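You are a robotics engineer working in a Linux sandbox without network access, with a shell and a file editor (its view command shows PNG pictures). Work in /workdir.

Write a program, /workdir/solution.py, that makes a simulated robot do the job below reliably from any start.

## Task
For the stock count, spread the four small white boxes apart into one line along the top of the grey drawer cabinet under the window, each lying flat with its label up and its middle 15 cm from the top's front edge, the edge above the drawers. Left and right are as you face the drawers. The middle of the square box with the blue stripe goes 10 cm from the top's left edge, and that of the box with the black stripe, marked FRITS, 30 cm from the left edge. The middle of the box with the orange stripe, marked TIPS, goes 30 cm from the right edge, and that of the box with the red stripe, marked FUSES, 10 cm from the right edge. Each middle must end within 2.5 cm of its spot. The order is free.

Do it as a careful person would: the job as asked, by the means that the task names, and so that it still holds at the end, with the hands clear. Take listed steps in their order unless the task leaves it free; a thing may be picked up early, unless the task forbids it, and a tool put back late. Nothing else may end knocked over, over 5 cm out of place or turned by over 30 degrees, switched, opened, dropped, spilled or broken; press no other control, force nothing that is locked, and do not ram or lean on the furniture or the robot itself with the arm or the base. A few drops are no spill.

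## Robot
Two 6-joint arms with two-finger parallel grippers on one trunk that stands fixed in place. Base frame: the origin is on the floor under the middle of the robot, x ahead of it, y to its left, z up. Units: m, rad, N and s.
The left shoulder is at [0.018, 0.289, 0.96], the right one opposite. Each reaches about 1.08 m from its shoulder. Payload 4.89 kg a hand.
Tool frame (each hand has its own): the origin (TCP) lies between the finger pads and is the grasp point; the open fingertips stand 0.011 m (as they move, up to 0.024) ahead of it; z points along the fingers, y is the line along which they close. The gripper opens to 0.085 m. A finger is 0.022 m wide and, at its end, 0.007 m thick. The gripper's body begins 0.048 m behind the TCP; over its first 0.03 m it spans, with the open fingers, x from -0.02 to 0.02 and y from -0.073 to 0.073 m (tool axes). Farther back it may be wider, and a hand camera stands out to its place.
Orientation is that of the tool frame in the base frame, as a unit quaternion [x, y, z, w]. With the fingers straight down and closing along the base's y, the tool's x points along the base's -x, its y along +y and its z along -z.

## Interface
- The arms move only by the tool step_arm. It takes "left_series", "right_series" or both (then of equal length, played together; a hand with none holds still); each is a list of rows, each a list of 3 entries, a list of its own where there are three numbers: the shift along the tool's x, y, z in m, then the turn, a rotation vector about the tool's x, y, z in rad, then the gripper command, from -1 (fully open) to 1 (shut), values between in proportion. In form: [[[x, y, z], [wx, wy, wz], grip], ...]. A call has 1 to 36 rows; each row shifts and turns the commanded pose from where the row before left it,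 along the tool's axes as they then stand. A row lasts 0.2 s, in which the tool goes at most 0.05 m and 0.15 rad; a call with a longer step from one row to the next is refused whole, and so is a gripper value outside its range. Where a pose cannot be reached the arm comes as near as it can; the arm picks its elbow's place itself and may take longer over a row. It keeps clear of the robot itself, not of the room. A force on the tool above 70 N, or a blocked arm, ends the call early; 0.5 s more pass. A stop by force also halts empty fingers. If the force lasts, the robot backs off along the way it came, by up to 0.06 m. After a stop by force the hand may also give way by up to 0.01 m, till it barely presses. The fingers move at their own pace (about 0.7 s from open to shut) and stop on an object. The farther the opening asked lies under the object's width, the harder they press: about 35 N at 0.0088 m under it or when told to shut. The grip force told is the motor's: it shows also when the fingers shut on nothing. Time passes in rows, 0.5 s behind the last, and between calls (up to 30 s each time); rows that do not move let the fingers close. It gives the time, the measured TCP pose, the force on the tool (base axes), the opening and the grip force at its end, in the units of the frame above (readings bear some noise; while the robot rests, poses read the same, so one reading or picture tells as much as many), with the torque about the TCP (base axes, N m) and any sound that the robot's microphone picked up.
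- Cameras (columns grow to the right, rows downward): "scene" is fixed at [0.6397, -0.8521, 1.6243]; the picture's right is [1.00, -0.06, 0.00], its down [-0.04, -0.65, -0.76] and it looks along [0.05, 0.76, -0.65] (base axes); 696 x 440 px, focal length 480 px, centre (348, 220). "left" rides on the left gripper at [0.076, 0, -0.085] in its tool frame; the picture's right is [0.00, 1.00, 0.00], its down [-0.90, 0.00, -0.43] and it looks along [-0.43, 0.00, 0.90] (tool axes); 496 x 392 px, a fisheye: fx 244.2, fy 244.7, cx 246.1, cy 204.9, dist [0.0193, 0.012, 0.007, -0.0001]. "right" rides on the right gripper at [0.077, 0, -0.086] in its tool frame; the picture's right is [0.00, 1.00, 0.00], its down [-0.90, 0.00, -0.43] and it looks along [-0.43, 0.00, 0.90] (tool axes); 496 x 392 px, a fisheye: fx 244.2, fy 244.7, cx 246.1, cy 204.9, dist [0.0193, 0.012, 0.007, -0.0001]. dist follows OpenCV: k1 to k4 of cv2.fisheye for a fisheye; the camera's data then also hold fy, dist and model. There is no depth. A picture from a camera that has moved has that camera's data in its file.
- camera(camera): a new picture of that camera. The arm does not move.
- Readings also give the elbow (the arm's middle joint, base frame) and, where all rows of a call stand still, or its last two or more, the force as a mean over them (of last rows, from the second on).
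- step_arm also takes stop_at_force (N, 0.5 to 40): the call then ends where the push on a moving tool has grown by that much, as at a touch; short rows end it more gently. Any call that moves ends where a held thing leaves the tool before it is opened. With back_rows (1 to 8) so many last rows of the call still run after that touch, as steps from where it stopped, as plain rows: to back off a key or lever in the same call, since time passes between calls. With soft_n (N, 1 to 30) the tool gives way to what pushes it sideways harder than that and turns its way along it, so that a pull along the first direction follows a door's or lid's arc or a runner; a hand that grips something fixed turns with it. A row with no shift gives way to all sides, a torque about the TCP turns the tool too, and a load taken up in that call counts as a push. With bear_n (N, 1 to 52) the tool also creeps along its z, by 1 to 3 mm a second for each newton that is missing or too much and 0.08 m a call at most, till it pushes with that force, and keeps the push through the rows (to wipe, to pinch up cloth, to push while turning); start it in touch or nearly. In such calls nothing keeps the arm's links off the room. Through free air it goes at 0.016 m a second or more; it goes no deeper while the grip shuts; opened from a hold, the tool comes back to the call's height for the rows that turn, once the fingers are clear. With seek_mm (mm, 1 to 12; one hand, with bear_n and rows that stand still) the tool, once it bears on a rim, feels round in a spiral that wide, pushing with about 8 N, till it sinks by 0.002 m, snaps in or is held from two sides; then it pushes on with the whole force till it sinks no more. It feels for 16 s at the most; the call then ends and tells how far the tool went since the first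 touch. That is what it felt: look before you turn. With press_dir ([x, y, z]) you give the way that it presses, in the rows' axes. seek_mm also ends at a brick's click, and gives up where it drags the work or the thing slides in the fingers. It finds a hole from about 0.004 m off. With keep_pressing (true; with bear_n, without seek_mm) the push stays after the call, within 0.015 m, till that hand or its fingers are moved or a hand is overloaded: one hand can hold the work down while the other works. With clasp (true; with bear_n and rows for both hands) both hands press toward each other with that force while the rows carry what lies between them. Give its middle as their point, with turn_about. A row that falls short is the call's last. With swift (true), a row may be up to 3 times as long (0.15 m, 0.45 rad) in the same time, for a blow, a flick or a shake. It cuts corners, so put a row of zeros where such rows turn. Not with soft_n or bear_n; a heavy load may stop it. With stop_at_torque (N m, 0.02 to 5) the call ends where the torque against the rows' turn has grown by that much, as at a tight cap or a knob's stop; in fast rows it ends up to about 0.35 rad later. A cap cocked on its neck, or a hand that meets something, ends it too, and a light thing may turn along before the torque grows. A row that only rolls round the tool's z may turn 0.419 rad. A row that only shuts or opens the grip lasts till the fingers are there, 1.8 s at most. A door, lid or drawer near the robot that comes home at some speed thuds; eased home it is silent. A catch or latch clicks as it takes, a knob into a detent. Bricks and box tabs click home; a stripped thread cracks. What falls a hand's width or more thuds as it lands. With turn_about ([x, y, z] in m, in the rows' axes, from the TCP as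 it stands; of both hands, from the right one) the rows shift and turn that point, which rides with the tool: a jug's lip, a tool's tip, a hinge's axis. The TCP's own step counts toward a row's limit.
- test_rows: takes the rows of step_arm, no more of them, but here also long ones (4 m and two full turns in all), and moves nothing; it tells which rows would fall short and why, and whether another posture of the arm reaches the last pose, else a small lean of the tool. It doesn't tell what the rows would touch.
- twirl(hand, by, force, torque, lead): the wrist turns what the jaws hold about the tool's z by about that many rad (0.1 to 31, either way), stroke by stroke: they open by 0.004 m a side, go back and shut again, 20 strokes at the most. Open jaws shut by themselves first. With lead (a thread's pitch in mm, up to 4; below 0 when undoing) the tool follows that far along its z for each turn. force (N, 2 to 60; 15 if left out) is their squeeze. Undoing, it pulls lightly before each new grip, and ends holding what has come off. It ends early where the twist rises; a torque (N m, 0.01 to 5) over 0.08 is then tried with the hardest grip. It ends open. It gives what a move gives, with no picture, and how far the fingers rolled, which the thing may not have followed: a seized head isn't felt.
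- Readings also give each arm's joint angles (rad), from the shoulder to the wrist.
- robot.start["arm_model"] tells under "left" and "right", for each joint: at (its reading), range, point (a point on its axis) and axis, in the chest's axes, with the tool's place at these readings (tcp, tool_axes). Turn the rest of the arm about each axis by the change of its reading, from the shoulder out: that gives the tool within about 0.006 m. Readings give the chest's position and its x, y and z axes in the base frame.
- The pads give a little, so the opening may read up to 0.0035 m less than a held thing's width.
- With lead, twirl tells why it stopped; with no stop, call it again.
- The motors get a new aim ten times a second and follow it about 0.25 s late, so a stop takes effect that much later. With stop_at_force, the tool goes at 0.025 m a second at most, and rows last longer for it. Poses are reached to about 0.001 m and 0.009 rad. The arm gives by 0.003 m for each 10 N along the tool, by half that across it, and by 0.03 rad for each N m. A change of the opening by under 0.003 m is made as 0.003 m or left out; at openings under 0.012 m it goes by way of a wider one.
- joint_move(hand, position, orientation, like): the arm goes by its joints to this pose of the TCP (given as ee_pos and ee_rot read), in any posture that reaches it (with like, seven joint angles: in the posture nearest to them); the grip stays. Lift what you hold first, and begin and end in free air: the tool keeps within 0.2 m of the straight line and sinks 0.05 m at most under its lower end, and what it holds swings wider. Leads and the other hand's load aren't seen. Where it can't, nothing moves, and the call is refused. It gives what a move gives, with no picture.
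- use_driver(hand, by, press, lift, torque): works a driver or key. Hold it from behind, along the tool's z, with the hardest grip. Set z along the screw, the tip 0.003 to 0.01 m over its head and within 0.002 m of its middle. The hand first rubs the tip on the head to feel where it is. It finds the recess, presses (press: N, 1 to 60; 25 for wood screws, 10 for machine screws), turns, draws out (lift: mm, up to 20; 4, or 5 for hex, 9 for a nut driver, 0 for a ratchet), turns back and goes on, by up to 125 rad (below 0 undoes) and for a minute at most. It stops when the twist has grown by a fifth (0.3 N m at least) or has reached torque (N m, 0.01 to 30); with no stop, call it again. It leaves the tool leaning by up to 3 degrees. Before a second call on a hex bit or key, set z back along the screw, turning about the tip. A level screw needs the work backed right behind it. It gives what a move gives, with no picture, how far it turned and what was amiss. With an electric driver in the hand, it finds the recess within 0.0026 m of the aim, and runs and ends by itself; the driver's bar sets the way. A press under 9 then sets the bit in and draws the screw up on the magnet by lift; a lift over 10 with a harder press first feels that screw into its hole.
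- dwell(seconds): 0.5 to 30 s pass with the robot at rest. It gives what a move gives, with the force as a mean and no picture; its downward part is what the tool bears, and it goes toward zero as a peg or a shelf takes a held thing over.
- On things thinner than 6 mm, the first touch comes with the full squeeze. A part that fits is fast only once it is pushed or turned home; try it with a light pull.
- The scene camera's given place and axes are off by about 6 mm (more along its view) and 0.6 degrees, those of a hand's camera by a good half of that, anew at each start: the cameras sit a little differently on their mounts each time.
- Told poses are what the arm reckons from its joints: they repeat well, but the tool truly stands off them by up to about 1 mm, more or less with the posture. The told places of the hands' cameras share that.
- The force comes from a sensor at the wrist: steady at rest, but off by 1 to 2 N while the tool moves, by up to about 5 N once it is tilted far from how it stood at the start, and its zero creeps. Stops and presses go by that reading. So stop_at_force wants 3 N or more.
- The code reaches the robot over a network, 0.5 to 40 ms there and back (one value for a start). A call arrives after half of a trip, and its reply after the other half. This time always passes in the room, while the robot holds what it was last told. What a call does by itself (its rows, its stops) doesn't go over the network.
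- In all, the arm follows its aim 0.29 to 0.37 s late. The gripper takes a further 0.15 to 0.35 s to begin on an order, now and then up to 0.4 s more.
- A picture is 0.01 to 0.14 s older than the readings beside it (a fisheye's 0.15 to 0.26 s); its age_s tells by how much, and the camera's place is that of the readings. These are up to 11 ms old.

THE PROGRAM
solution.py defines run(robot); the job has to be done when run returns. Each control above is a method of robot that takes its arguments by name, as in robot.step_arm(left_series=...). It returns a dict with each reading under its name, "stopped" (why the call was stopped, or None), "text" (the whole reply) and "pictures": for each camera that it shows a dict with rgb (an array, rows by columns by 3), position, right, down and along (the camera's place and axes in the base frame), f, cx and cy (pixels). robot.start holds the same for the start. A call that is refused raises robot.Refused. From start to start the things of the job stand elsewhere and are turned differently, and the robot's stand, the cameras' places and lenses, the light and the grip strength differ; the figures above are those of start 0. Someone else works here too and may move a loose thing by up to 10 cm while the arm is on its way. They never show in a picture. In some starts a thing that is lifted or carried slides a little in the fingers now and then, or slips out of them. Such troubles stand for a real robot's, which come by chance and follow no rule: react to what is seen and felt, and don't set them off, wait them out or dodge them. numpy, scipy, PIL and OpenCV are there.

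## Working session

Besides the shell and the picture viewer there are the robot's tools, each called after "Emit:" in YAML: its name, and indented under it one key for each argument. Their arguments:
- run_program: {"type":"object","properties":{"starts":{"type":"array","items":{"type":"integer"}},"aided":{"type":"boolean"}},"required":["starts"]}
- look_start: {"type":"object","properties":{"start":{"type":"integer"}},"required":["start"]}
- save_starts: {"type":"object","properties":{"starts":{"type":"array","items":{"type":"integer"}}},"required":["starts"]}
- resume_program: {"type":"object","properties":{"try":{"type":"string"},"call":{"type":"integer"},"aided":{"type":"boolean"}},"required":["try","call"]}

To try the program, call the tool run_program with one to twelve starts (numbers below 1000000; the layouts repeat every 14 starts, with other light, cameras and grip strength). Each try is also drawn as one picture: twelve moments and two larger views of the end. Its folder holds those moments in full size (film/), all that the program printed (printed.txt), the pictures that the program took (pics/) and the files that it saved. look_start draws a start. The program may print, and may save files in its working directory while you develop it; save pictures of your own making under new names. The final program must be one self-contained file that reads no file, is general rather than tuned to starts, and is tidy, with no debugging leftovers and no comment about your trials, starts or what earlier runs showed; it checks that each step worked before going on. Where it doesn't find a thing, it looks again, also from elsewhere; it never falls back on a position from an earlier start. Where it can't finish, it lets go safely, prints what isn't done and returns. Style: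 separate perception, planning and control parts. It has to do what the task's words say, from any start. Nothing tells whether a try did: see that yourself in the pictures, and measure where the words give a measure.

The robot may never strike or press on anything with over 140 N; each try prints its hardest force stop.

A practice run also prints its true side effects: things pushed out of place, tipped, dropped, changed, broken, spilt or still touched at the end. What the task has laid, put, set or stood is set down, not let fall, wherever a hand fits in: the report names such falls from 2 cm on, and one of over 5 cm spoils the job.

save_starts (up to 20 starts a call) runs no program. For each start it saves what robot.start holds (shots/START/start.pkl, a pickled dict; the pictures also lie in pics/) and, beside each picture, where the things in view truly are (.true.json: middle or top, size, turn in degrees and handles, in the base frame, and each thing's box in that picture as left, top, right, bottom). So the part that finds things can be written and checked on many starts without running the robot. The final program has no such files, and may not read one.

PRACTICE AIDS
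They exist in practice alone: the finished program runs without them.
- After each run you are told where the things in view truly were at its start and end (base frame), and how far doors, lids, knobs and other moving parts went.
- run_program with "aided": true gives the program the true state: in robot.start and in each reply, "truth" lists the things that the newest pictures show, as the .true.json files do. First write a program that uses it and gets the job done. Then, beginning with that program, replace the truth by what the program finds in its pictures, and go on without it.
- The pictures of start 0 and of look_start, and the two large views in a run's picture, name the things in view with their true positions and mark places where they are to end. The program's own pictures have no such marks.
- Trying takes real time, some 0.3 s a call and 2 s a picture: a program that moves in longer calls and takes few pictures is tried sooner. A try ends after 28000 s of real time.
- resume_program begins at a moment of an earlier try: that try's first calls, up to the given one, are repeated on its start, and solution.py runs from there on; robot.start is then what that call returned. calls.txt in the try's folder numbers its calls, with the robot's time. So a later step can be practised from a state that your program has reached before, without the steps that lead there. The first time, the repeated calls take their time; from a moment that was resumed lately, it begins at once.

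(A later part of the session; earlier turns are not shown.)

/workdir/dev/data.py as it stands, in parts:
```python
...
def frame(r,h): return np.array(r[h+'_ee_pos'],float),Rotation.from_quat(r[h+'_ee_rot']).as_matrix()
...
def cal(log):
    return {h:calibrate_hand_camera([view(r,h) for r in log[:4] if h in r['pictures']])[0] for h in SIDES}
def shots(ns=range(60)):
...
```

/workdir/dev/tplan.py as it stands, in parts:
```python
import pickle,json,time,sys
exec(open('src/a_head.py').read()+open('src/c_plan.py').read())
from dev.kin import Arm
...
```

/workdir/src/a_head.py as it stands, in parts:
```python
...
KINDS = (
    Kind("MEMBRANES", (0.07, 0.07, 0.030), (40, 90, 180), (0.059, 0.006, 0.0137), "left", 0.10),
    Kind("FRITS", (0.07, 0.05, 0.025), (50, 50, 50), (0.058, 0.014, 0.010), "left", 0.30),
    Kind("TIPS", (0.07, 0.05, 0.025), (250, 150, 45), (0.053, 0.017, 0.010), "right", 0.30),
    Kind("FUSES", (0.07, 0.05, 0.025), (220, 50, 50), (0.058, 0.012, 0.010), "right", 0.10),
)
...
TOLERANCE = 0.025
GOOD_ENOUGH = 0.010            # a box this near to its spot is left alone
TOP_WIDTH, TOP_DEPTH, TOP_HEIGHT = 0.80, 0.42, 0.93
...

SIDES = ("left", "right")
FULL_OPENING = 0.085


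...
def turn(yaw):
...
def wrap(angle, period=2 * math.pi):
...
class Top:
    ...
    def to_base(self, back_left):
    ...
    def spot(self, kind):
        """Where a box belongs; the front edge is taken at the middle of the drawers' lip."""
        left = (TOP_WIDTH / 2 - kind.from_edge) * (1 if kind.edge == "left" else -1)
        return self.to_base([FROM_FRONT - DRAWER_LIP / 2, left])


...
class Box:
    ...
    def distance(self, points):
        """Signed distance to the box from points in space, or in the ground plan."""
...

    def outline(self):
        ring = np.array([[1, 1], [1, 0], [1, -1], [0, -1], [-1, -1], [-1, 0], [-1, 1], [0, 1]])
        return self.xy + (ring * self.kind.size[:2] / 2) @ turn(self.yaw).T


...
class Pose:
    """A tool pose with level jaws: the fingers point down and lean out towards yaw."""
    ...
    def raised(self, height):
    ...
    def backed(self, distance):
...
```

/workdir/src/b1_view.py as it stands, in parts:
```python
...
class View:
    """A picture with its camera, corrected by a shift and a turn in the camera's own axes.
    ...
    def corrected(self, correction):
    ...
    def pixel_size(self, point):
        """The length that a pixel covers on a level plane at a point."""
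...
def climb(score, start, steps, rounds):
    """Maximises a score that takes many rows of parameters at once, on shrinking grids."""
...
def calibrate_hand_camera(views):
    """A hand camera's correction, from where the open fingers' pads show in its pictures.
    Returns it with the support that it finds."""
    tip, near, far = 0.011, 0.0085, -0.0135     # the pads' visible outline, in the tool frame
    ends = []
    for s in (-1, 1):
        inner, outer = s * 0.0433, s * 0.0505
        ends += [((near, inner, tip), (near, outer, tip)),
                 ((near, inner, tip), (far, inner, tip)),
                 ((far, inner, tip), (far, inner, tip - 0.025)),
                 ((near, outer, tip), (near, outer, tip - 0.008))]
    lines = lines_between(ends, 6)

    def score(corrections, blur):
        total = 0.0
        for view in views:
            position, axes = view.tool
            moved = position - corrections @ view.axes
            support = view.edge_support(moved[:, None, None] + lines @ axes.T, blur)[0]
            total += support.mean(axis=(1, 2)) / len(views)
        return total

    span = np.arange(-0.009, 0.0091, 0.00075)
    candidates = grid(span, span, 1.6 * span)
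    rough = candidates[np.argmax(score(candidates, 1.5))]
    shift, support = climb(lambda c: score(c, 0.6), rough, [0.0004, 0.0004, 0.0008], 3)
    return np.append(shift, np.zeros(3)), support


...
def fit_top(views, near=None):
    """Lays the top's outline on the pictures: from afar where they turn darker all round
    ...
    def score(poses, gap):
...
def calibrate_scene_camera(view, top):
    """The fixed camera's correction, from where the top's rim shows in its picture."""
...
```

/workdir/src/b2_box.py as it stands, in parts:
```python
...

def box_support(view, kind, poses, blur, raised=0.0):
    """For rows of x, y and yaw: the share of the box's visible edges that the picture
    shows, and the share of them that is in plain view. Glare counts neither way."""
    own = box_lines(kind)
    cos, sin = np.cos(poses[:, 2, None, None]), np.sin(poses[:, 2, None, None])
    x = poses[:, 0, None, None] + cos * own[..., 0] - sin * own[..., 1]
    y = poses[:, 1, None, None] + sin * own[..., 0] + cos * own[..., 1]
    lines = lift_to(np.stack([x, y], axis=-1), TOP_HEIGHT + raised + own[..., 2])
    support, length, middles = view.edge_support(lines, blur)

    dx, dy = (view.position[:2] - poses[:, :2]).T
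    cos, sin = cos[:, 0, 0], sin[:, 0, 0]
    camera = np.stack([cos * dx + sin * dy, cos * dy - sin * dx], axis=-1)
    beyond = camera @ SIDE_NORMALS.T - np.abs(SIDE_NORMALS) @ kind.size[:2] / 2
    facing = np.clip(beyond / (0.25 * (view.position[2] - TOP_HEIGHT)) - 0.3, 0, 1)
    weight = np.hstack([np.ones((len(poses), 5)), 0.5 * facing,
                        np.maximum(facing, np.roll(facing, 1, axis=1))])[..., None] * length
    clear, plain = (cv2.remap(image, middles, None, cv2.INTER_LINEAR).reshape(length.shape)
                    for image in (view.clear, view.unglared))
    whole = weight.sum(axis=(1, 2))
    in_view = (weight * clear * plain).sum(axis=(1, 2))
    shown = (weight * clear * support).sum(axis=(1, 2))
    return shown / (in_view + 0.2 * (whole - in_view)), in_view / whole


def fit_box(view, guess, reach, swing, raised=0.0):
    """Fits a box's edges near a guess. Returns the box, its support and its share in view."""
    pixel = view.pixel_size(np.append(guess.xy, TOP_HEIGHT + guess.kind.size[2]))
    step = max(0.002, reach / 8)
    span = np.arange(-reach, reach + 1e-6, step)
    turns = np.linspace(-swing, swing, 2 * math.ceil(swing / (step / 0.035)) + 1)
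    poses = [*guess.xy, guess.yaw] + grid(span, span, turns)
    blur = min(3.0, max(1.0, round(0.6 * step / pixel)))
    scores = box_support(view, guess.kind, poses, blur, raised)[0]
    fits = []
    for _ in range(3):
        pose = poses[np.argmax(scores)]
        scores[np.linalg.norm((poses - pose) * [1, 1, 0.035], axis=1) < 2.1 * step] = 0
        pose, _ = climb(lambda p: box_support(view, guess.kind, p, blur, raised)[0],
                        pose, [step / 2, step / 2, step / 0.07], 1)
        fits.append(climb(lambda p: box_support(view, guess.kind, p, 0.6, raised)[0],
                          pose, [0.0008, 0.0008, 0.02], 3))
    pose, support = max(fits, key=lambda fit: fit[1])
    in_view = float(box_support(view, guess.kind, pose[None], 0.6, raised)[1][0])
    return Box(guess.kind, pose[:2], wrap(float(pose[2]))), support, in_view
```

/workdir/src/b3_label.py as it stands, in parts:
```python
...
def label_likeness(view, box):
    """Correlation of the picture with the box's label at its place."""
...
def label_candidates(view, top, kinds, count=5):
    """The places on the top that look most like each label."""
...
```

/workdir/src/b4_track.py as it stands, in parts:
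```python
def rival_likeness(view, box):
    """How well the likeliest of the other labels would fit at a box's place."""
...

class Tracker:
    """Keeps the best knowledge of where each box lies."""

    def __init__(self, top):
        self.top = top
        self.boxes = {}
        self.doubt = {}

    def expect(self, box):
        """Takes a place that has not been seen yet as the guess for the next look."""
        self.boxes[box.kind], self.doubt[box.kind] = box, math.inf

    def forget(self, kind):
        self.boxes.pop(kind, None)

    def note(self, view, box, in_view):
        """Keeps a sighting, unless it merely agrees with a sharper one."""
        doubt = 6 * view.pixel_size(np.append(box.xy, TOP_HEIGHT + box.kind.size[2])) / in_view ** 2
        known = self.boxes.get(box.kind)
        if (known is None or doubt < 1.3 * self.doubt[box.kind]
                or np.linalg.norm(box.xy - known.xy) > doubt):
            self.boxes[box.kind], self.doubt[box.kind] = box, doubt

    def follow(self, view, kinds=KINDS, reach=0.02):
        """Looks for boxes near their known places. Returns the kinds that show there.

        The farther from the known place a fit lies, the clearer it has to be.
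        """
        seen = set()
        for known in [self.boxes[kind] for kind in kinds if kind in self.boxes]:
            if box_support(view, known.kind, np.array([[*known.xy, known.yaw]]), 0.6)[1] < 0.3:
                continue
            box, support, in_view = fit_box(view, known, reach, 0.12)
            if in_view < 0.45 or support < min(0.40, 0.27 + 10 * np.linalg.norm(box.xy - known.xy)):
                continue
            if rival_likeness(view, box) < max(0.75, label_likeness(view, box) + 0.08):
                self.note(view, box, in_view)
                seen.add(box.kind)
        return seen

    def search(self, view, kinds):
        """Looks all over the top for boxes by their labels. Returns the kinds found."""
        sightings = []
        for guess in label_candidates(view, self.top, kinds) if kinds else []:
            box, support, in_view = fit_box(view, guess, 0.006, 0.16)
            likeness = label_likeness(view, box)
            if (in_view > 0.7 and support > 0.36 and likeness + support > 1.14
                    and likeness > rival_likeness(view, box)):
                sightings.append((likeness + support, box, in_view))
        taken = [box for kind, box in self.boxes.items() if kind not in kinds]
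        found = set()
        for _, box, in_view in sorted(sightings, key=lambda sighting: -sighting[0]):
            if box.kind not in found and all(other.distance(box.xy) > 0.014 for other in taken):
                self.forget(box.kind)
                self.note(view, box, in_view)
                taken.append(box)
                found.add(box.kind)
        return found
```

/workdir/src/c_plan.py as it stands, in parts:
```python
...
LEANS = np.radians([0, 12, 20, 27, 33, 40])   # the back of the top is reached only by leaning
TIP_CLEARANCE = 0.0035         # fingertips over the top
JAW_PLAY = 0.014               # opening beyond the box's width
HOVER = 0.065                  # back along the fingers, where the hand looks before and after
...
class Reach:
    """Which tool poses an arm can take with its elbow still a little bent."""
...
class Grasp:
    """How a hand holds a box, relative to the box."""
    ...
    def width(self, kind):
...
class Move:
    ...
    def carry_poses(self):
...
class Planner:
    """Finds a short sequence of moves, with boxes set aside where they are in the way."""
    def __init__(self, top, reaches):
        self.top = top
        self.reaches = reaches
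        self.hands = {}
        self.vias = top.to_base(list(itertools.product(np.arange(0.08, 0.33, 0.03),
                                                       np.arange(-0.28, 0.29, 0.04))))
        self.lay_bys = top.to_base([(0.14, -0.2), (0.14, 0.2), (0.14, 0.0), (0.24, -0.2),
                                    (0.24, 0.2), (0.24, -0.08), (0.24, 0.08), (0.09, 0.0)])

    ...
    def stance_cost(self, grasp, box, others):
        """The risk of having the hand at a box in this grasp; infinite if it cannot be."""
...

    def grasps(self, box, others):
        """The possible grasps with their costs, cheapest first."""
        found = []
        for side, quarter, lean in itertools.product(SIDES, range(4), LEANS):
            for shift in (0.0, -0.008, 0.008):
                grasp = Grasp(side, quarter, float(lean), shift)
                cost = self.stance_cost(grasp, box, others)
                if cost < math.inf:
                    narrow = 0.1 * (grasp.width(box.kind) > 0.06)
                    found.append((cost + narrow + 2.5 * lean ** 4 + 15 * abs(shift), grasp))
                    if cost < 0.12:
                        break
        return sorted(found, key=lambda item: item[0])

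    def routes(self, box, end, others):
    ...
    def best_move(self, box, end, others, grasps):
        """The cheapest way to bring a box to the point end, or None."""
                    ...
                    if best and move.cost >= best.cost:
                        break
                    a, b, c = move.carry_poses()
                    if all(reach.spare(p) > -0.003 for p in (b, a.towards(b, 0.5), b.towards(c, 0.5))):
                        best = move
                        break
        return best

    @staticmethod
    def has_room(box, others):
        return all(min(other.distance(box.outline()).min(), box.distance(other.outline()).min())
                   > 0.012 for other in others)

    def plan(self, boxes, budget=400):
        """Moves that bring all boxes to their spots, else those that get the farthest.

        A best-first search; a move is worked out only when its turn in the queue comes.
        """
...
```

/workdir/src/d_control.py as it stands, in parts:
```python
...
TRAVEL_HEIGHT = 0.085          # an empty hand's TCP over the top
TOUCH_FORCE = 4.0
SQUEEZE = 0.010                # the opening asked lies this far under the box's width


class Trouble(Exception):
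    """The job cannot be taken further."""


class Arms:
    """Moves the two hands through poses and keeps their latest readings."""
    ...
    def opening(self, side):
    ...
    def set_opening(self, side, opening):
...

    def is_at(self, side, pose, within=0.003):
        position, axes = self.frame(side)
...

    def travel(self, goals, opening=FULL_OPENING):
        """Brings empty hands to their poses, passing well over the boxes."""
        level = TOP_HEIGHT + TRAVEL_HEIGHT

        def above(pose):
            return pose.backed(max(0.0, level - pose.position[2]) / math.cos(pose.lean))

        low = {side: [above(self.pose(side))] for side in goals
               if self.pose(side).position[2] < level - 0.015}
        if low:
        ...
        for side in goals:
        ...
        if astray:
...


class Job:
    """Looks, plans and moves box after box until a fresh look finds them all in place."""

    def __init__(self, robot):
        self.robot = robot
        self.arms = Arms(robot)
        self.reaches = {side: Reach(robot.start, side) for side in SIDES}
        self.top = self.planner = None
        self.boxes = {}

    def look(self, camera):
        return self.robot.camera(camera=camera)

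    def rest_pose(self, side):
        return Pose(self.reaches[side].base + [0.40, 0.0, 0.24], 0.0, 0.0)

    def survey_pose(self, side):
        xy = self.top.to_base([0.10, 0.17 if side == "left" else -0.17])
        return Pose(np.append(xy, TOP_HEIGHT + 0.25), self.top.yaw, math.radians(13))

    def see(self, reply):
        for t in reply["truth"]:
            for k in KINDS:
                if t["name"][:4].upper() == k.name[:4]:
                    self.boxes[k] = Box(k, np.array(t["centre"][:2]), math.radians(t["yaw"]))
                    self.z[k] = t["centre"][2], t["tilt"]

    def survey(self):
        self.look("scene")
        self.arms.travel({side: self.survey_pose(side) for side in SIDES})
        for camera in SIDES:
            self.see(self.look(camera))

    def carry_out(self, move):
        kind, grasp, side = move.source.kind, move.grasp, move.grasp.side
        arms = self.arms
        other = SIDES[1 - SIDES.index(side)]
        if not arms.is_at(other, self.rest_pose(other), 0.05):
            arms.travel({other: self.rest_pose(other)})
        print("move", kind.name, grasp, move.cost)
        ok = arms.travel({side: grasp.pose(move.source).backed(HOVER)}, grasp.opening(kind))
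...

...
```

View /workdir/dev/a.png

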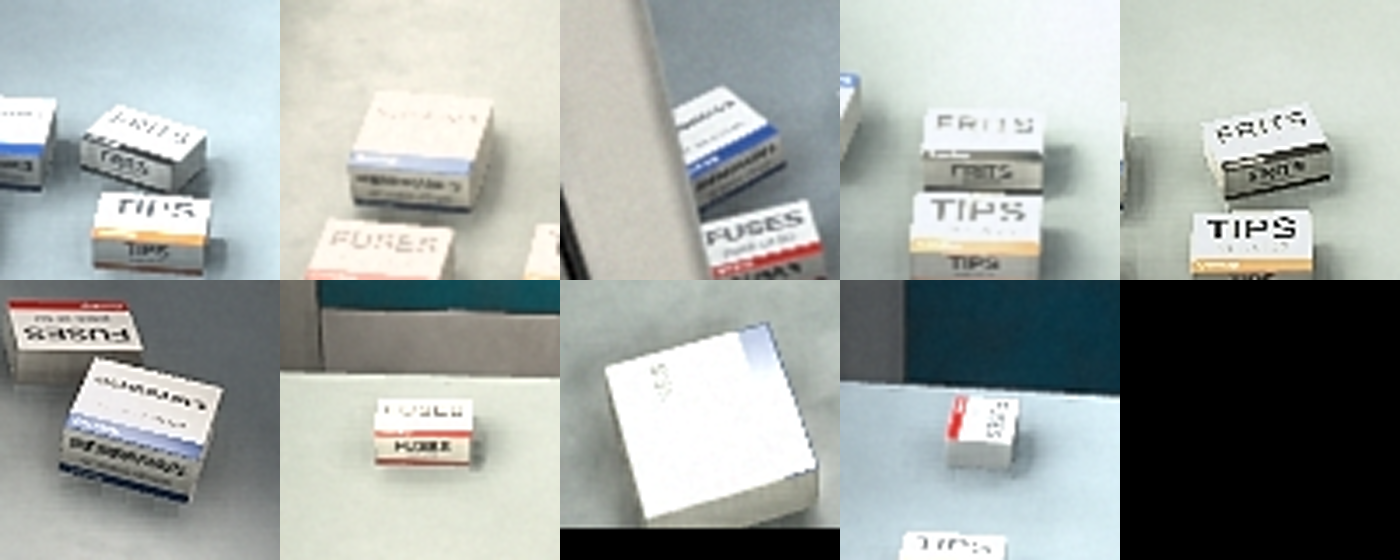

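```bash
cd /workdir && python - <<'EOF'
s=open('src/b4_track.py').read()
i=s.index("class Tracker")
s=s[:i]+'''class Tracker:
    """Keeps the best knowledge of where each box lies.

    A box is confirmed once a picture shows it at a place that was known before.
    """

    def __init__(self, top):
        self.top = top
        self.boxes = {}
        self.doubt = {}
        self.seen = set()
        self.confirmed = set()

    def expect(self, box):
        """Takes a place that has not been seen yet as the guess for the next look."""
        self.boxes[box.kind], self.doubt[box.kind] = box, math.inf

    def forget(self, kind):
        self.boxes.pop(kind, None)

    def note(self, view, box, in_view):
        """Keeps a sighting, unless it merely agrees with a sharper one."""
        kind = box.kind
        doubt = 6 * view.pixel_size(np.append(box.xy, TOP_HEIGHT + kind.size[2])) / in_view ** 2
        change = box.apart(self.boxes[kind]) if kind in self.boxes else math.inf
        if change > doubt or doubt < 1.3 * self.doubt[kind]:
            self.boxes[kind], self.doubt[kind] = box, doubt
        self.seen.add(kind)
        if change < 0.03:
            self.confirmed.add(kind)
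        else:
            self.confirmed.discard(kind)

    def follow(self, view):
        """Looks for the boxes near their known places. Returns the kinds that show there."""
        shown = set()
        for kind, known in list(self.boxes.items()):
            fit = follow_box(view, known, 0.02)
            if fit:
                self.note(view, *fit)
                shown.add(kind)
        return shown

    def search(self, view, known):
        """Looks all over the top for the labels of all boxes but the known ones."""
        sought = [kind for kind in KINDS if kind not in known]
        sightings = []
        for guess in label_candidates(view, self.top, sought) if sought else []:
            box, support, in_view = fit_box(view, guess, 0.006, 0.16)
            likeness = label_likeness(view, box)
            if (in_view > 0.7 and support > 0.31 and likeness + support > 1.08
                    and likeness > rival_likeness(view, box)):
                sightings.append((likeness + support, box, in_view))
        taken = {kind: self.boxes[kind] for kind in self.seen.union(known) if kind in self.boxes}
        for _, box, in_view in sorted(sightings, key=lambda sighting: -sighting[0]):
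            if box.kind in sought and all(other.distance(box.xy) > 0.014
                                          for kind, other in taken.items() if kind != box.kind):
                self.note(view, box, in_view)
                taken[box.kind] = box
                sought.remove(box.kind)
'''
s=s.replace('''class Tracker:''','''def follow_box(view, known, reach):
    """A box near its known place, with its share in view, or None if it does not show there.
    The farther from that place the fit lies, the clearer it has to be."""
    if box_support(view, known.kind, np.array([[*known.xy, known.yaw]]), 0.6)[1][0] < 0.3:
        return None
    box, support, in_view = fit_box(view, known, reach, 0.12)
    if in_view < 0.45 or support < min(0.40, 0.27 + 10 * np.linalg.norm(box.xy - known.xy)):
        return None
    if rival_likeness(view, box) > max(0.75, label_likeness(view, box) + 0.08):
        return None
    return box, in_view


class Tracker:''')
open('src/b4_track.py','w').write(s)

s=open('src/a_head.py').read()
s=s.replace('''    def outline(self):''','''    def apart(self, other):
        """How much another place of this box differs, in shift and in turn."""
        return float(np.linalg.norm(self.xy - other.xy) + 0.035 * abs(wrap(self.yaw - other.yaw)))

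    def outline(self):''')
s=s.replace('''SIDES = ("left", "right")
''','''SIDES = ("left", "right")
LEFTWARD = {"left": 1, "right": -1}
''')
s=s.replace('''(1 if kind.edge == "left" else -1)''','LEFTWARD[kind.edge]')
open('src/a_head.py','w').write(s)

s=open('src/b2_box.py').read()
s=s.replace(", raised=0.0","").replace(", raised)",")").replace(" + raised","")
open('src/b2_box.py','w').write(s)

s=open('src/c_plan.py').read()
s=s.replace('''        self.hands = {}
''','''        self.hands = {}
        self.failures = []
''')
s=s.replace('''    def grasps(self, box, others):
        """The possible grasps with their costs, cheapest first."""
        found = []
        for side, quarter, lean in itertools.product(SIDES, range(4), LEANS):
            for shift in (0.0, -0.008, 0.008):
                grasp = Grasp(side, quarter, float(lean), shift)
                cost = self.stance_cost(grasp, box, others)
                if cost < math.inf:
                    narrow = 0.1 * (grasp.width(box.kind) > 0.06)
                    found.append((cost + narrow + 2.5 * lean ** 4 + 15 * abs(shift), grasp))
                    if cost < 0.12:
                        break
        return sorted(found, key=lambda item: item[0])
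''','''    def grasp_cost(self, grasp, box, others):
        """A grasp costs more with little play, much lean, off the middle, or if it has failed."""
        failed = sum(move.source.kind == box.kind and move.source.apart(box) < 0.02
                     and (move.grasp.side, move.grasp.quarter) == (grasp.side, grasp.quarter)
                     for move in self.failures)
        return (self.stance_cost(grasp, box, others) + 0.1 * (grasp.width(box.kind) > 0.06)
                + 2.5 * grasp.lean ** 4 + 15 * abs(grasp.shift) + 0.6 * failed)

    def grasps(self, box, others):
        """The possible grasps with their costs, cheapest first."""
        every = [Grasp(*way) for way in itertools.product(SIDES, range(4), LEANS, SHIFTS)]
        costs = [(self.grasp_cost(grasp, box, others), grasp) for grasp in every]
        return sorted((item for item in costs if item[0] < math.inf), key=lambda item: item[0])
''')
s=s.replace('''TIP_CLEARANCE =''','''SHIFTS = (0.0, -0.008, 0.008)
TIP_CLEARANCE =''')
s=s.replace('''    @staticmethod
    def has_room''','''    def refit(self, move, boxes):
        """A planned move for the places known now, in the same grasp while that is about as
        good as any. None if it can no longer be made."""
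        box = boxes[move.source.kind]
        others = [other for other in boxes.values() if other is not box]
        grasps = [(cost - 0.3 * (grasp == move.grasp), grasp)
                  for cost, grasp in self.grasps(box, others)]
        return self.best_move(box, move.target.xy, others, sorted(grasps, key=lambda item: item[0]))

    @staticmethod
    def has_room''')
open('src/c_plan.py','w').write(s)

s=open('src/d_control.py').read()
s=s[:s.index("class Job")]
s=s.replace('''class Trouble(Exception):
    """The job cannot be taken further."""
''','''class Setback(Exception):
    """A move did not work out; the hand is empty, and it is time for a fresh look."""


class Trouble(Exception):
    """The job cannot be taken further."""
''')
s=s.replace('''SQUEEZE = 0.010                # the opening asked lies this far under the box's width
''','''SQUEEZE = 0.010                # the opening asked lies this far under the box's width
MOST_ROUNDS = 16

# Where the left hand looks from, the right one mirrored: back from the front edge, out from
# the middle, height over the top, yaw and lean in degrees. The first is the overview.
LOOKOUTS = ((0.10, 0.17, 0.25, 0, 13), (0.18, 0.20, 0.17, -50, 20),
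            (0.14, 0.19, 0.16, 0, 0), (0.13, 0.24, 0.18, 50, 10))
''')
s+='''class Job:
    """Looks, plans and moves box after box until a fresh look finds them all in place."""

    def __init__(self, robot):
        self.robot = robot
        self.arms = Arms(robot)
        self.reaches = {side: Reach(robot.start, side) for side in SIDES}
        self.rest = {side: Pose(reach.base + [0.40, 0.0, 0.24], 0.0, 0.0)
                     for side, reach in self.reaches.items()}
        self.corrections = {camera: np.zeros(6) for camera in ("scene", *SIDES)}
        self.tracker = self.planner = None
        self.in_hand = None

    # Looking

    def view(self, camera, picture):
        if camera not in SIDES:
            return View(picture, self.corrections[camera])
        return View(picture, self.corrections[camera],
                    self.arms.frame(camera), self.arms.opening(camera))

    def look(self, camera):
        return self.view(camera, self.robot.camera(camera=camera)["pictures"][camera])

    def look_from(self, top, lookout):
        """Both hands' views from one of the lookouts."""
        back, out, height, yaw, lean = lookout
        goals = {side: Pose(np.append(top.to_base([back, sign * out]), TOP_HEIGHT + height),
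                            top.yaw + sign * math.radians(yaw), math.radians(lean))
                 for side, sign in LEFTWARD.items()}
        for side in SIDES:
            if self.arms.pose(side).position[2] < TOP_HEIGHT + 0.13:
                self.arms.travel({side: goals[side]})
        self.arms.travel(goals)
        return [self.look(side) for side in SIDES]

    def get_bearings(self):
        """Calibrates the cameras, finds the top and has a first look for the boxes."""
        views = {camera: [self.view(camera, self.robot.start["pictures"][camera])]
                 for camera in self.corrections}
        for lookout in LOOKOUTS:
            rough, _ = fit_top(list(itertools.chain(*views.values())))
            for side, view in zip(SIDES, self.look_from(rough, lookout)):
                views[side] = [v.corrected(np.zeros(6)) for v in views[side] + [view]]
                self.corrections[side] = calibrate_hand_camera(views[side])
            top, (front, _, left, right) = fit_top(
                [views[side][-1].corrected(self.corrections[side]) for side in SIDES], rough)
            if front > 0.2 and left + right > 0.3:
                break
        else:
            raise Trouble("the edges of the cabinet's top were not found")
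        self.tracker, self.planner = Tracker(top), Planner(top, self.reaches)
        self.corrections["scene"] = calibrate_scene_camera(views["scene"][0], top)
        self.tracker.search(views["scene"][0].corrected(self.corrections["scene"]), set())

    def survey(self):
        """Looks from one place after another until every box is confirmed afresh."""
        tracker = self.tracker
        tracker.seen, tracker.confirmed = set(), set()
        for lookout in LOOKOUTS:
            views = self.look_from(tracker.top, lookout)
            for view in views:
                tracker.follow(view)
            for view in views:
                tracker.search(view, set(tracker.confirmed))
            if lookout is LOOKOUTS[0]:
                self.arms.travel(self.rest)
                view = self.look("scene")
                tracker.search(view, tracker.follow(view))
            if len(tracker.confirmed) == len(KINDS):
                break
        for kind in set(KINDS) - tracker.seen:
            tracker.forget(kind)

    # Handling

    def aim(self, move):
        """Hovers over the box and fits the move to what the hand sees from there."""
        kind = move.source.kind
        move = self.planner.refit(move, self.tracker.boxes)
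        for _ in range(3):
            if move is None:
                break
            side, hover = move.grasp.side, move.grasp.pose(move.source).backed(HOVER)
            self.arms.travel({other: self.rest[other] for other in SIDES if other != side})
            if not self.arms.travel({side: hover}, move.grasp.opening(kind)):
                self.give_up(move, "the hand did not get there")
            if kind not in self.tracker.follow(self.look(side)):
                self.give_up(move, "it does not show where it was")
            planned, move = move, self.planner.refit(move, self.tracker.boxes)
            if move and move.grasp == planned.grasp and move.source.apart(planned.source) < 0.01:
                return move
        raise Setback(f"{kind.name}: the planned move no longer fits")

    def give_up(self, move, reason):
        """Ends a try at a box, so that it is sought afresh and taken in another way."""
        self.planner.failures.append(move)
        self.tracker.forget(move.source.kind)
        raise Setback(f"{move.source.kind.name}: {reason}")

    def pick_up(self, move):
        kind, side, pose = move.source.kind, move.grasp.side, move.grasp.pose(move.source)
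        self.arms.follow({side: [pose.backed(HOVER - 0.005)]}, stride=0.02, settle=1)
        self.arms.feel_towards(side, pose, TOUCH_FORCE + 1)
        if not self.arms.is_at(side, pose, 0.004):
            self.give_up(move, "the fingers met something on the way down")
        fit = follow_box(self.look(side), move.source, 0.008)
        if not fit or fit[0].apart(move.source) > 0.009:
            self.give_up(move, "it does not show between the fingers")
        self.in_hand = move
        self.arms.set_opening(side, move.grasp.width(kind) - SQUEEZE)
        if abs(self.arms.opening(side) - move.grasp.width(kind) + 0.001) > 0.004:
            self.release()
            self.give_up(move, "the fingers did not close on its sides")

    def check_hold(self):
        """Ends the move if the fingers have closed on air."""
        move = self.in_hand
        kind = move.source.kind
        if self.arms.opening(move.grasp.side) < move.grasp.width(kind) - 0.7 * SQUEEZE:
            self.release()
            self.tracker.forget(kind)
            raise Setback(f"{kind.name}: it slipped out of the fingers")

    def carry(self, poses):
        """Lifts the held box to the first pose and takes it through the others."""
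        side = self.in_hand.grasp.side
        for part, stride in ((poses[:1], 0.015), (poses[1:], 0.025)):
            self.arms.follow({side: part}, stride=stride, settle=1)
            self.check_hold()
        if not self.arms.is_at(side, poses[-1]):
            self.arms.follow({side: poses[-1:]}, stride=0.02)
            self.check_hold()

    def lower(self, box):
        """Lowers the held box to a place until it touches. False if it met something
        a box's height over the top."""
        side, pose = self.in_hand.grasp.side, self.in_hand.grasp.pose(box)
        self.arms.feel_towards(side, pose.raised(-0.0015), TOUCH_FORCE)
        self.check_hold()
        return self.arms.pose(side).position[2] < pose.position[2] + 0.018

    def release(self):
        """Opens the fingers and draws them back."""
        move, self.in_hand = self.in_hand, None
        side = move.grasp.side
        self.arms.set_opening(side, move.grasp.opening(move.source.kind))
        if self.arms.pose(side).position[2] < TOP_HEIGHT + TRAVEL_HEIGHT:
            self.arms.follow({side: [self.arms.pose(side).backed(HOVER)]}, stride=0.02)

    def carry_out(self, move):
        kind = move.source.kind
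        move = self.aim(move)
        if self.planner.error(move.source) <= GOOD_ENOUGH:
            return
        self.pick_up(move)
        self.carry(move.carry_poses())
        if not self.lower(move.target):
            self.carry(move.carry_poses()[::-1])
            self.lower(move.source)
            self.release()
            raise Setback(f"{kind.name}: something lies where it was to go, so it was put back")
        self.release()
        self.tracker.expect(move.target)
        if kind not in self.tracker.follow(self.look(move.grasp.side)):
            raise Setback(f"{kind.name}: it does not show where it was set down")

    # The whole job

    def do(self):
        self.get_bearings()
        self.survey()
        for _ in range(MOST_ROUNDS):
            moves = self.planner.plan(self.tracker.boxes)
            if not moves:
                return
            try:
                for move in moves:
                    self.carry_out(move)
            except Setback as setback:
                print(f"{setback}; looking again.")
            self.survey()

    def withdraw(self):
        """Sets down what a hand still holds, and takes both hands back to rest."""
        if self.in_hand:
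            side = self.in_hand.grasp.side
            here = self.arms.pose(side)
            low = self.in_hand.grasp.pose(self.in_hand.source).position[2]
            self.arms.feel_towards(side, here.raised(low - here.position[2]), TOUCH_FORCE)
            self.release()
        for side in SIDES:
            self.arms.travel({side: self.rest[side]})

    def report(self):
        boxes = self.tracker.boxes if self.tracker else {}
        for kind in KINDS:
            if kind not in boxes:
                print(f"Not done: {kind.name} was not found lying label up on the top.")
                continue
            error = self.planner.error(boxes[kind])
            verdict = "Done" if error <= TOLERANCE else "Not done"
            print(f"{verdict}: {kind.name} lies {100 * error:.1f} cm from its spot.")


def run(robot):
    job = Job(robot)
    for step in (job.do, job.withdraw):
        try:
            step()
        except (Trouble, robot.Refused) as trouble:
            print(f"Stopped: {trouble}")
    job.report()
'''
s=s.replace('''    def is_at(self''','''    def feel_towards(self, side, pose, force):
        """Goes slowly to a pose, or until the hand touches something."""
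        self.follow({side: [pose]}, stride=0.004, stop_at_force=force)

    def is_at(self''')
s=s.replace('''        level = TOP_HEIGHT + TRAVEL_HEIGHT

''','''        level = TOP_HEIGHT + TRAVEL_HEIGHT
        goals = {side: goal for side, goal in goals.items()
                 if not self.is_at(side, goal) or self.asked[side] != opening}
        if not goals:
            return True

''')
open('src/d_control.py','w').write(s)

s=open('src/b1_view.py').read()
s=s.replace('''    """A hand camera's correction, from where the open fingers' pads show in its pictures.
    Returns it with the support that it finds."""''','''    """A hand camera's correction, from where the open fingers' pads show in its pictures."""''')
s=s.replace('''    shift, support = climb(lambda c: score(c, 0.6), rough, [0.0004, 0.0004, 0.0008], 3)
    return np.append(shift, np.zeros(3)), support
''','''    shift, _ = climb(lambda c: score(c, 0.6), rough, [0.0004, 0.0004, 0.0008], 3)
    return np.append(shift, np.zeros(3))
''')
open('src/b1_view.py','w').write(s)
s=open('dev/data.py').read()
s=s.replace("if h in r['pictures']])[0] for","if h in r['pictures']]) for")
open('dev/data.py','w').write(s)
EOF
cat > build.sh <<'EOF'
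#!/bin/sh
# usage: build.sh [dev]
cd /workdir
cat src/a_head.py src/b[0-9]_*.py src/c_plan.py src/d_control.py > solution.py
[ "$1" = dev ] && cat src/z_shim.py >> solution.py
python -m py_compile solution.py && wc -l solution.py
EOF
chmod +x build.sh
cat > src/z_shim.py <<'EOF'


_run = run
def run(robot):
    import pickle, contextlib, time
    log = [dict(robot.start)]
    last = dict(robot.start)
    class Spy:
        start = robot.start
        Refused = robot.Refused
        def step_arm(self, **k):
            r = robot.step_arm(**k); last.update(r)
            if r["stopped"]: print("   [stop]", r["time"], r["stopped"][:90])
            return r
        def camera(self, **k):
            r = robot.camera(**k)
            log.append({**{a: b for a, b in last.items() if a not in ("text", "arm_model")}, **r})
            return r
    def spy(cls, name, show):
        f = getattr(cls, name)
        def g(self, *a):
            try:
                r = f(self, *a)
            except Exception:
                print("   [%d] %s raised" % (len(log) - 1, name)); raise
            print("   [%d] %s" % (len(log) - 1, name), show(self, r, *a))
            return r
        setattr(cls, name, g)
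    def boxes(t):
        return " ".join("%s(%.3f %.3f %d)%s" % (k.name[:3], *b.xy, math.degrees(b.yaw), "" if k in t.confirmed else "?") for k, b in t.boxes.items())
    if not hasattr(Job, "spied"):
        Job.spied = True
        spy(Job, "get_bearings", lambda s, r: (s.tracker.top.front.round(4), round(math.degrees(s.tracker.top.yaw), 2), boxes(s.tracker)))
        spy(Job, "survey", lambda s, r: boxes(s.tracker))
        spy(Job, "aim", lambda s, r, m: (r.source.kind.name, r.grasp.side, r.grasp.quarter, round(math.degrees(r.grasp.lean)), r.grasp.shift, round(r.cost, 2), (1000 * (r.source.xy - m.source.xy)).round(1), r.target.xy.round(3)))
        spy(Job, "pick_up", lambda s, r, m: s.arms.opening(m.grasp.side))
        spy(Job, "lower", lambda s, r, b: (r, (1000 * (s.arms.pose(s.in_hand.grasp.side).position - s.in_hand.grasp.pose(b).position)).round(1)))
        spy(Job, "carry_out", lambda s, r, m: (1000 * (s.tracker.boxes[m.source.kind].xy - m.target.xy)).round(1))
    try:
        with open('out.txt', 'w') as f, contextlib.redirect_stdout(f):
            t = time.process_time()
            _run(Spy())
            print("robot time", last["time"], "cpu", round(time.process_time() - t, 1), "pictures", len(log))
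    finally:
        pickle.dump(log, open("log.pkl", "wb"))
EOF
./build.sh dev && cat dev/tplan.py | head -40
```

```text
1229 solution.py
import pickle,json,time,sys
exec(open('src/a_head.py').read()+open('src/c_plan.py').read())
from dev.kin import Arm
N={'membrane box':KINDS[0],'frits box':KINDS[1],'tips box':KINDS[2],'fuses box':KINDS[3]}
def load(s):
    st=pickle.load(open(f'shots/{s}/start.pkl','rb'))
    T=json.load(open(f'shots/{s}/pics/000_scene.true.json'))['things']
    t=[x for x in T if 'top' in x][0]['top']
    top=Top(np.array([t[0]-0.2,t[1]]),0.0)
    boxes={N[x['name']]:Box(N[x['name']],np.array(x['centre'][:2]),np.radians(x['yaw'])) for x in T if x['name'] in N}
    return st,top,boxes
if __name__=='__main__':
  for s in range(14):
    st,top,boxes=load(s)
    R={h:Reach(st,h) for h in SIDES}
    if s==0: print(vars(R['left']),vars(R['right']))
    pl=Planner(top,R);t=time.time();mv=pl.plan(boxes)
    print(s,'%.1fs'%(time.time()-t),len(mv),'%.1f'%sum(m.cost for m in mv))
    for m in mv:
        a=Arm(st,m.grasp.side);el=[]
        for p in m.carry_poses():
            q=a.ik(p.position,p.axes,a.at);el.append(None if q is None else round(float(q[2]),2))
        a,b,c=m.carry_poses()
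        if s<5: print('   ',m.source.kind.name,m.grasp.side,'w%.2f lean %d sh %.3f yaw %d->%d'%(m.grasp.width(m.source.kind),round(np.degrees(m.grasp.lean)),m.grasp.shift,np.degrees(a.yaw),np.degrees(c.yaw)),top.to_own(m.via).round(2),top.to_own(m.target.xy).round(2),'%.2f'%m.cost,el)
```

```bash
cd /workdir && python -m dev.tplan | grep -v '^ ' | tail -14 | tr '\n' ';'
```

```text
0 0.1s 5 6.4;1 0.1s 5 6.4;2 0.1s 5 6.7;3 0.2s 5 6.9;4 0.2s 5 7.1;5 0.2s 5 6.6;6 0.2s 5 6.2;7 0.3s 5 6.4;8 0.3s 5 6.3;9 0.3s 5 6.2;10 0.1s 5 6.3;11 0.2s 4 6.8;12 0.5s 5 6.3;13 0.2s 5 6.3;
```

Emit:
run_program:
  starts: [100,101,102]

```text
start 100: the program ran to its end; ended at 369 s after 233 calls; force stops 0; side effects: none; picture: runs/008_start100/film.png
truly, at the start (base frame, m): membrane box middle [0.915, -0.116, 0.945], turned 153.0 degrees; archive cabinet top top [0.866, -0.05, 0.93], turned -90.0 degrees; fuses box middle [0.918, 0.004, 0.942], turned -94.0 degrees; frits box middle [0.795, -0.098, 0.942], turned 108.0 degrees; tips box middle [0.826, -0.01, 0.942], turned 180.0 degrees; archive jul drawer middle [0.772, -0.247, 0.829], slid to 0.0 (shut 0.0, open 0.3)
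truly, at the end (base frame, m): membrane box middle [0.809, 0.249, 0.945], turned -180.0 degrees; archive cabinet top top [0.866, -0.05, 0.93], turned -90.0 degrees; fuses box middle [0.808, -0.352, 0.942], turned -90.0 degrees; frits box middle [0.808, 0.048, 0.942], turned -180.0 degrees; tips box middle [0.808, -0.152, 0.942], turned -180.0 degrees
truly, parts that move: archive jul drawer slides from 0 (shut) to 300 (open) mm: 0 at the start, 0 to 0 on the way, 0 at the end; archive jan drawer slides from 0 (shut) to 300 (open) mm: 0 at the start, 0 to 0 on the way, 0 at the end; archive aug drawer slides from 0 (shut) to 300 (open) mm: 0 at the start, 0 to 0 on the way, 0 at the end; archive feb drawer slides from 0 (shut) to 300 (open) mm: 0 at the start, 0 to 0 on the way, 0 at the end; archive sep drawer slides from 0 (shut) to 300 (open) mm: 0 at the start, 0 to 0 on the way, 0 at the end; archive mar drawer slides from 0 (shut) to 300 (open) mm: 0 at the start, 0 to 0 on the way, 0 at the end

start 101: the program ran to its end; ended at 173 s after 93 calls; force stops 0; side effects: none; picture: runs/008_start101/film.png
truly, at the start (base frame, m): membrane box middle [0.912, -0.112, 0.945], turned -9.0 degrees; archive cabinet top top [0.866, -0.05, 0.93], turned -90.0 degrees; fuses box middle [0.929, -0.003, 0.942], turned 74.0 degrees; frits box middle [0.794, -0.09, 0.942], turned -180.0 degrees; tips box middle [0.794, -0.01, 0.942], turned -180.0 degrees
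truly, at the end (base frame, m): membrane box middle [0.813, 0.251, 0.945], turned 29.0 degrees; archive cabinet top top [0.866, -0.05, 0.93], turned -90.0 degrees; fuses box middle [0.811, -0.35, 0.942], turned 90.0 degrees; frits box middle [0.81, 0.05, 0.942], turned 180.0 degrees; tips box middle [0.81, -0.151, 0.942], turned 180.0 degrees
truly, parts that move: archive jan drawer slides from 0 (shut) to 300 (open) mm: 0 at the start, 0 to 0 on the way, 0 at the end; archive jul drawer slides from 0 (shut) to 300 (open) mm: 0 at the start, 0 to 0 on the way, 0 at the end; archive aug drawer slides from 0 (shut) to 300 (open) mm: 0 at the start, 0 to 0 on the way, 0 at the end; archive feb drawer slides from 0 (shut) to 300 (open) mm: 0 at the start, 0 to 0 on the way, 0 at the end; archive sep drawer slides from 0 (shut) to 300 (open) mm: 0 at the start, 0 to 0 on the way, 0 at the end; archive mar drawer slides from 0 (shut) to 300 (open) mm: 0 at the start, 0 to 0 on the way, 0 at the end

start 102: the program ran to its end; ended at 158 s after 82 calls; force stops 0; side effects: none; picture: runs/008_start102/film.png
truly, at the start (base frame, m): membrane box middle [0.921, -0.081, 0.945], turned 180.0 degrees; archive cabinet top top [0.866, -0.05, 0.93], turned -90.0 degrees; fuses box middle [0.921, 0.019, 0.942], turned 180.0 degrees; frits box middle [0.797, -0.085, 0.942], turned -164.0 degrees; tips box middle [0.806, 0.009, 0.942], turned 180.0 degrees; archive jul drawer middle [0.772, -0.247, 0.829], slid to 0.0 (shut 0.0, open 0.3); retained sample box middle [0.808, -0.155, 0.821], turned -89.0 degrees
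truly, at the end (base frame, m): membrane box middle [0.808, 0.247, 0.945], turned -150.0 degrees; archive cabinet top top [0.866, -0.05, 0.93], turned -90.0 degrees; fuses box middle [0.811, -0.351, 0.942], turned -180.0 degrees; frits box middle [0.81, 0.049, 0.942], turned -180.0 degrees; tips box middle [0.81, -0.151, 0.942], turned -180.0 degrees
truly, parts that move: archive jul drawer slides from 0 (shut) to 300 (open) mm: 0 at the start, 0 to 0 on the way, 0 at the end; archive jan drawer slides from 0 (shut) to 300 (open) mm: 0 at the start, 0 to 0 on the way, 0 at the end; archive feb drawer slides from 0 (shut) to 300 (open) mm: 0 at the start, 0 to 0 on the way, 0 at the end; archive aug drawer slides from 0 (shut) to 300 (open) mm: 0 at the start, 0 to 0 on the way, 0 at the end; archive mar drawer slides from 0 (shut) to 300 (open) mm: 0 at the start, 0 to 0 on the way, 0 at the end; archive sep drawer slides from 0 (shut) to 300 (open) mm: 0 at the start, 0 to 0 on the way, 0 at the end
```

```bash
cd /workdir && cut -c1-200 runs/008_start100/out.txt | grep -v 'stop\]' | head -90; for s in 101 102; do grep -v '^   ' runs/008_start$s/out.txt; done
```

```text
   [2] get_bearings (array([ 0.666 , -0.0515]), 0.06, 'TIP(0.816 0.002 -179)? FRI(0.785 -0.083 107)? FUS(0.905 0.015 -95)? MEM(0.903 -0.100 152)?')
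   [5] survey TIP(0.816 0.002 -179) FRI(0.785 -0.083 108) FUS(0.906 0.015 -94) MEM(0.903 -0.100 152)
   [7] aim ('FRITS', 'right', 2, 0, 0.0, np.float64(0.84), array([  9. , -16.9]), array([ 0.806, -0.251]))
   [8] pick_up 0.0492
   [8] lower (np.True_, array([ 1. , -0.1, -0. ]))
   [9] carry_out [-0.6 -0.4]
   [10] aim ('TIPS', 'right', 2, 12, 0.0, np.float64(0.79), array([  9.8, -11.7]), array([ 0.808, -0.151]))
   [11] pick_up 0.0492
   [11] lower (np.True_, array([ 0.3, -0.3, -0.2]))
   [12] carry_out [ 0.2 -1.3]
   [14] aim ('MEMBRANES', 'left', 2, 33, -0.008, np.float64(1.46), array([ 11.1, -17.9]), array([0.808, 0.249]))
   [15] pick_up 0.0688
   [15] lower (np.True_, array([0.8, 0.4, 0.3]))
   [16] carry_out [ 2.3 -0.4]
   [17] aim ('FRITS', 'right', 2, 12, 0.0, np.float64(0.98), array([-1. , -0.2]), array([0.808, 0.049]))
   [18] pick_up 0.0492
   [18] lower (np.True_, array([ 0.1, -0. ,  0.2]))
   [19] carry_out [ 0.  -0.6]
   [20] aim ('FUSES', 'right', 1, 27, 0.0, np.float64(1.15), array([ 12.4, -11.4]), array([ 0.808, -0.351]))
   [21] pick_up 0.07
   [21] lower (np.True_, array([ 0.7, -0.3,  0.3]))
   [22] carry_out [ 1.  -0.8]
   [25] survey TIP(0.799 -0.135 -179) FRI(0.808 0.048 179) FUS(0.799 -0.332 -90) MEM(0.810 0.248 179)
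   [27] aim ('TIPS', 'right', 2, 0, 0.0, np.float64(0.7), array([  9.6, -17.7]), array([ 0.808, -0.151]))
   [27] carry_out [ 0.1 -0.9]
   [28] aim ('FUSES', 'right', 2, 0, 0.0, np.float64(0.76), array([  8.1, -18.9]), array([ 0.808, -0.351]))
   [28] carry_out [-1.4 -0. ]
   [31] survey TIP(0.799 -0.135 179) FRI(0.808 0.048 179) FUS(0.807 -0.351 -90) MEM(0.810 0.248 179)
   [33] aim ('TIPS', 'right', 2, 0, 0.0, np.float64(0.7), array([  9. , -17.8]), array([ 0.808, -0.151]))
   [33] carry_out [ 0.1 -1.1]
   [36] survey TIP(0.799 -0.135 -179) FRI(0.808 0.048 179) FUS(0.807 -0.351 -90) MEM(0.810 0.248 179)
   [38] aim ('TIPS', 'right', 2, 0, 0.0, np.float64(0.7), array([  9.1, -17.9]), array([ 0.808, -0.151]))
   [38] carry_out [-0.1 -1.1]
   [41] survey TIP(0.799 -0.135 -179) FRI(0.808 0.048 179) FUS(0.807 -0.351 -90) MEM(0.810 0.248 179)
   [43] aim ('TIPS', 'right', 2, 0, 0.0, np.float64(0.7), array([  9.1, -18. ]), array([ 0.808, -0.151]))
   [43] carry_out [ 0.  -1.2]
   [46] survey TIP(0.799 -0.135 -179) FRI(0.808 0.048 179) FUS(0.807 -0.351 -90) MEM(0.810 0.248 179)
   [48] aim ('TIPS', 'right', 2, 0, 0.0, np.float64(0.7), array([  9.2, -17.7]), array([ 0.808, -0.151]))
   [48] carry_out [-0.2 -1. ]
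   [51] survey TIP(0.798 -0.134 -179) FRI(0.808 0.048 179) FUS(0.807 -0.351 -90) MEM(0.810 0.248 179)
   [53] aim ('TIPS', 'right', 2, 0, 0.0, np.float64(0.7), array([  9.6, -18.2]), array([ 0.808, -0.151]))
   [53] carry_out [-0.  -1.2]
   [56] survey TIP(0.799 -0.134 -179) FRI(0.808 0.048 179) FUS(0.807 -0.351 -90) MEM(0.810 0.248 179)
   [58] aim ('TIPS', 'right', 2, 0, 0.0, np.float64(0.7), array([  9.4, -18. ]), array([ 0.808, -0.151]))
   [58] carry_out [-0.1 -1.1]
   [61] survey TIP(0.799 -0.135 -179) FRI(0.808 0.048 179) FUS(0.807 -0.351 -90) MEM(0.810 0.248 179)
   [63] aim ('TIPS', 'right', 2, 0, 0.0, np.float64(0.7), array([  9.3, -17.7]), array([ 0.808, -0.151]))
   [63] carry_out [ 0.1 -0.9]
   [66] survey TIP(0.799 -0.135 -179) FRI(0.808 0.048 179) FUS(0.807 -0.351 -90) MEM(0.810 0.248 179)
   [68] aim ('TIPS', 'right', 2, 0, 0.0, np.float64(0.7), array([  9.3, -17.9]), array([ 0.808, -0.151]))
   [68] carry_out [ 0.  -1.1]
   [71] survey TIP(0.799 -0.135 -179) FRI(0.808 0.048 179) FUS(0.807 -0.351 -90) MEM(0.810 0.248 179)
   [73] aim ('TIPS', 'right', 2, 0, 0.0, np.float64(0.7), array([  9.1, -17.7]), array([ 0.808, -0.151]))
   [73] carry_out [-0.2 -0.9]
   [76] survey TIP(0.799 -0.135 179) FRI(0.808 0.048 179) FUS(0.807 -0.351 -90) MEM(0.810 0.248 179)
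   [78] aim ('TIPS', 'right', 2, 0, 0.0, np.float64(0.7), array([  9.6, -17.7]), array([ 0.808, -0.151]))
   [78] carry_out [ 0.1 -0.9]
   [81] survey TIP(0.799 -0.135 -179) FRI(0.808 0.048 179) FUS(0.807 -0.351 -90) MEM(0.810 0.248 179)
   [83] aim ('TIPS', 'right', 2, 0, 0.0, np.float64(0.7), array([  9.4, -17.9]), array([ 0.808, -0.151]))
   [83] carry_out [-0.1 -1.1]
   [86] survey TIP(0.799 -0.135 -179) FRI(0.808 0.048 179) FUS(0.807 -0.351 -90) MEM(0.810 0.248 179)
   [88] aim ('TIPS', 'right', 2, 0, 0.0, np.float64(0.7), array([  9.4, -17.9]), array([ 0.808, -0.151]))
   [88] carry_out [ 0.  -1.1]
   [91] survey TIP(0.799 -0.135 -179) FRI(0.808 0.048 179) FUS(0.807 -0.351 -90) MEM(0.810 0.248 179)
   [93] aim ('TIPS', 'right', 2, 0, 0.0, np.float64(0.7), array([  9.6, -17.7]), array([ 0.808, -0.151]))
   [93] carry_out [ 0.2 -0.9]
   [96] survey TIP(0.799 -0.135 -179) FRI(0.808 0.048 179) FUS(0.807 -0.351 -90) MEM(0.810 0.248 179)
   [98] aim ('TIPS', 'right', 2, 0, 0.0, np.float64(0.7), array([  9.1, -18.1]), array([ 0.808, -0.151]))
   [98] carry_out [-0.3 -1.3]
   [101] survey TIP(0.799 -0.135 -179) FRI(0.808 0.048 179) FUS(0.807 -0.351 -90) MEM(0.810 0.248 179)
Done: MEMBRANES lies 0.2 cm from its spot.
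Done: FRITS lies 0.1 cm from its spot.
Done: TIPS lies 1.9 cm from its spot.
Done: FUSES lies 0.1 cm from its spot.
robot time 368.8 cpu 26.1 pictures 102
FRITS: it slipped out of the fingers; looking again.
Done: MEMBRANES lies 0.1 cm from its spot.
Done: FRITS lies 0.0 cm from its spot.
Done: TIPS lies 0.0 cm from its spot.
Done: FUSES lies 0.1 cm from its spot.
robot time 173.3 cpu 12.8 pictures 30
FUSES: it does not show where it was set down; looking again.
Done: MEMBRANES lies 0.2 cm from its spot.
Done: FRITS lies 0.1 cm from its spot.
Done: TIPS lies 0.2 cm from its spot.
Done: FUSES lies 0.1 cm from its spot.
robot time 157.9 cpu 10.6 pictures 27
```

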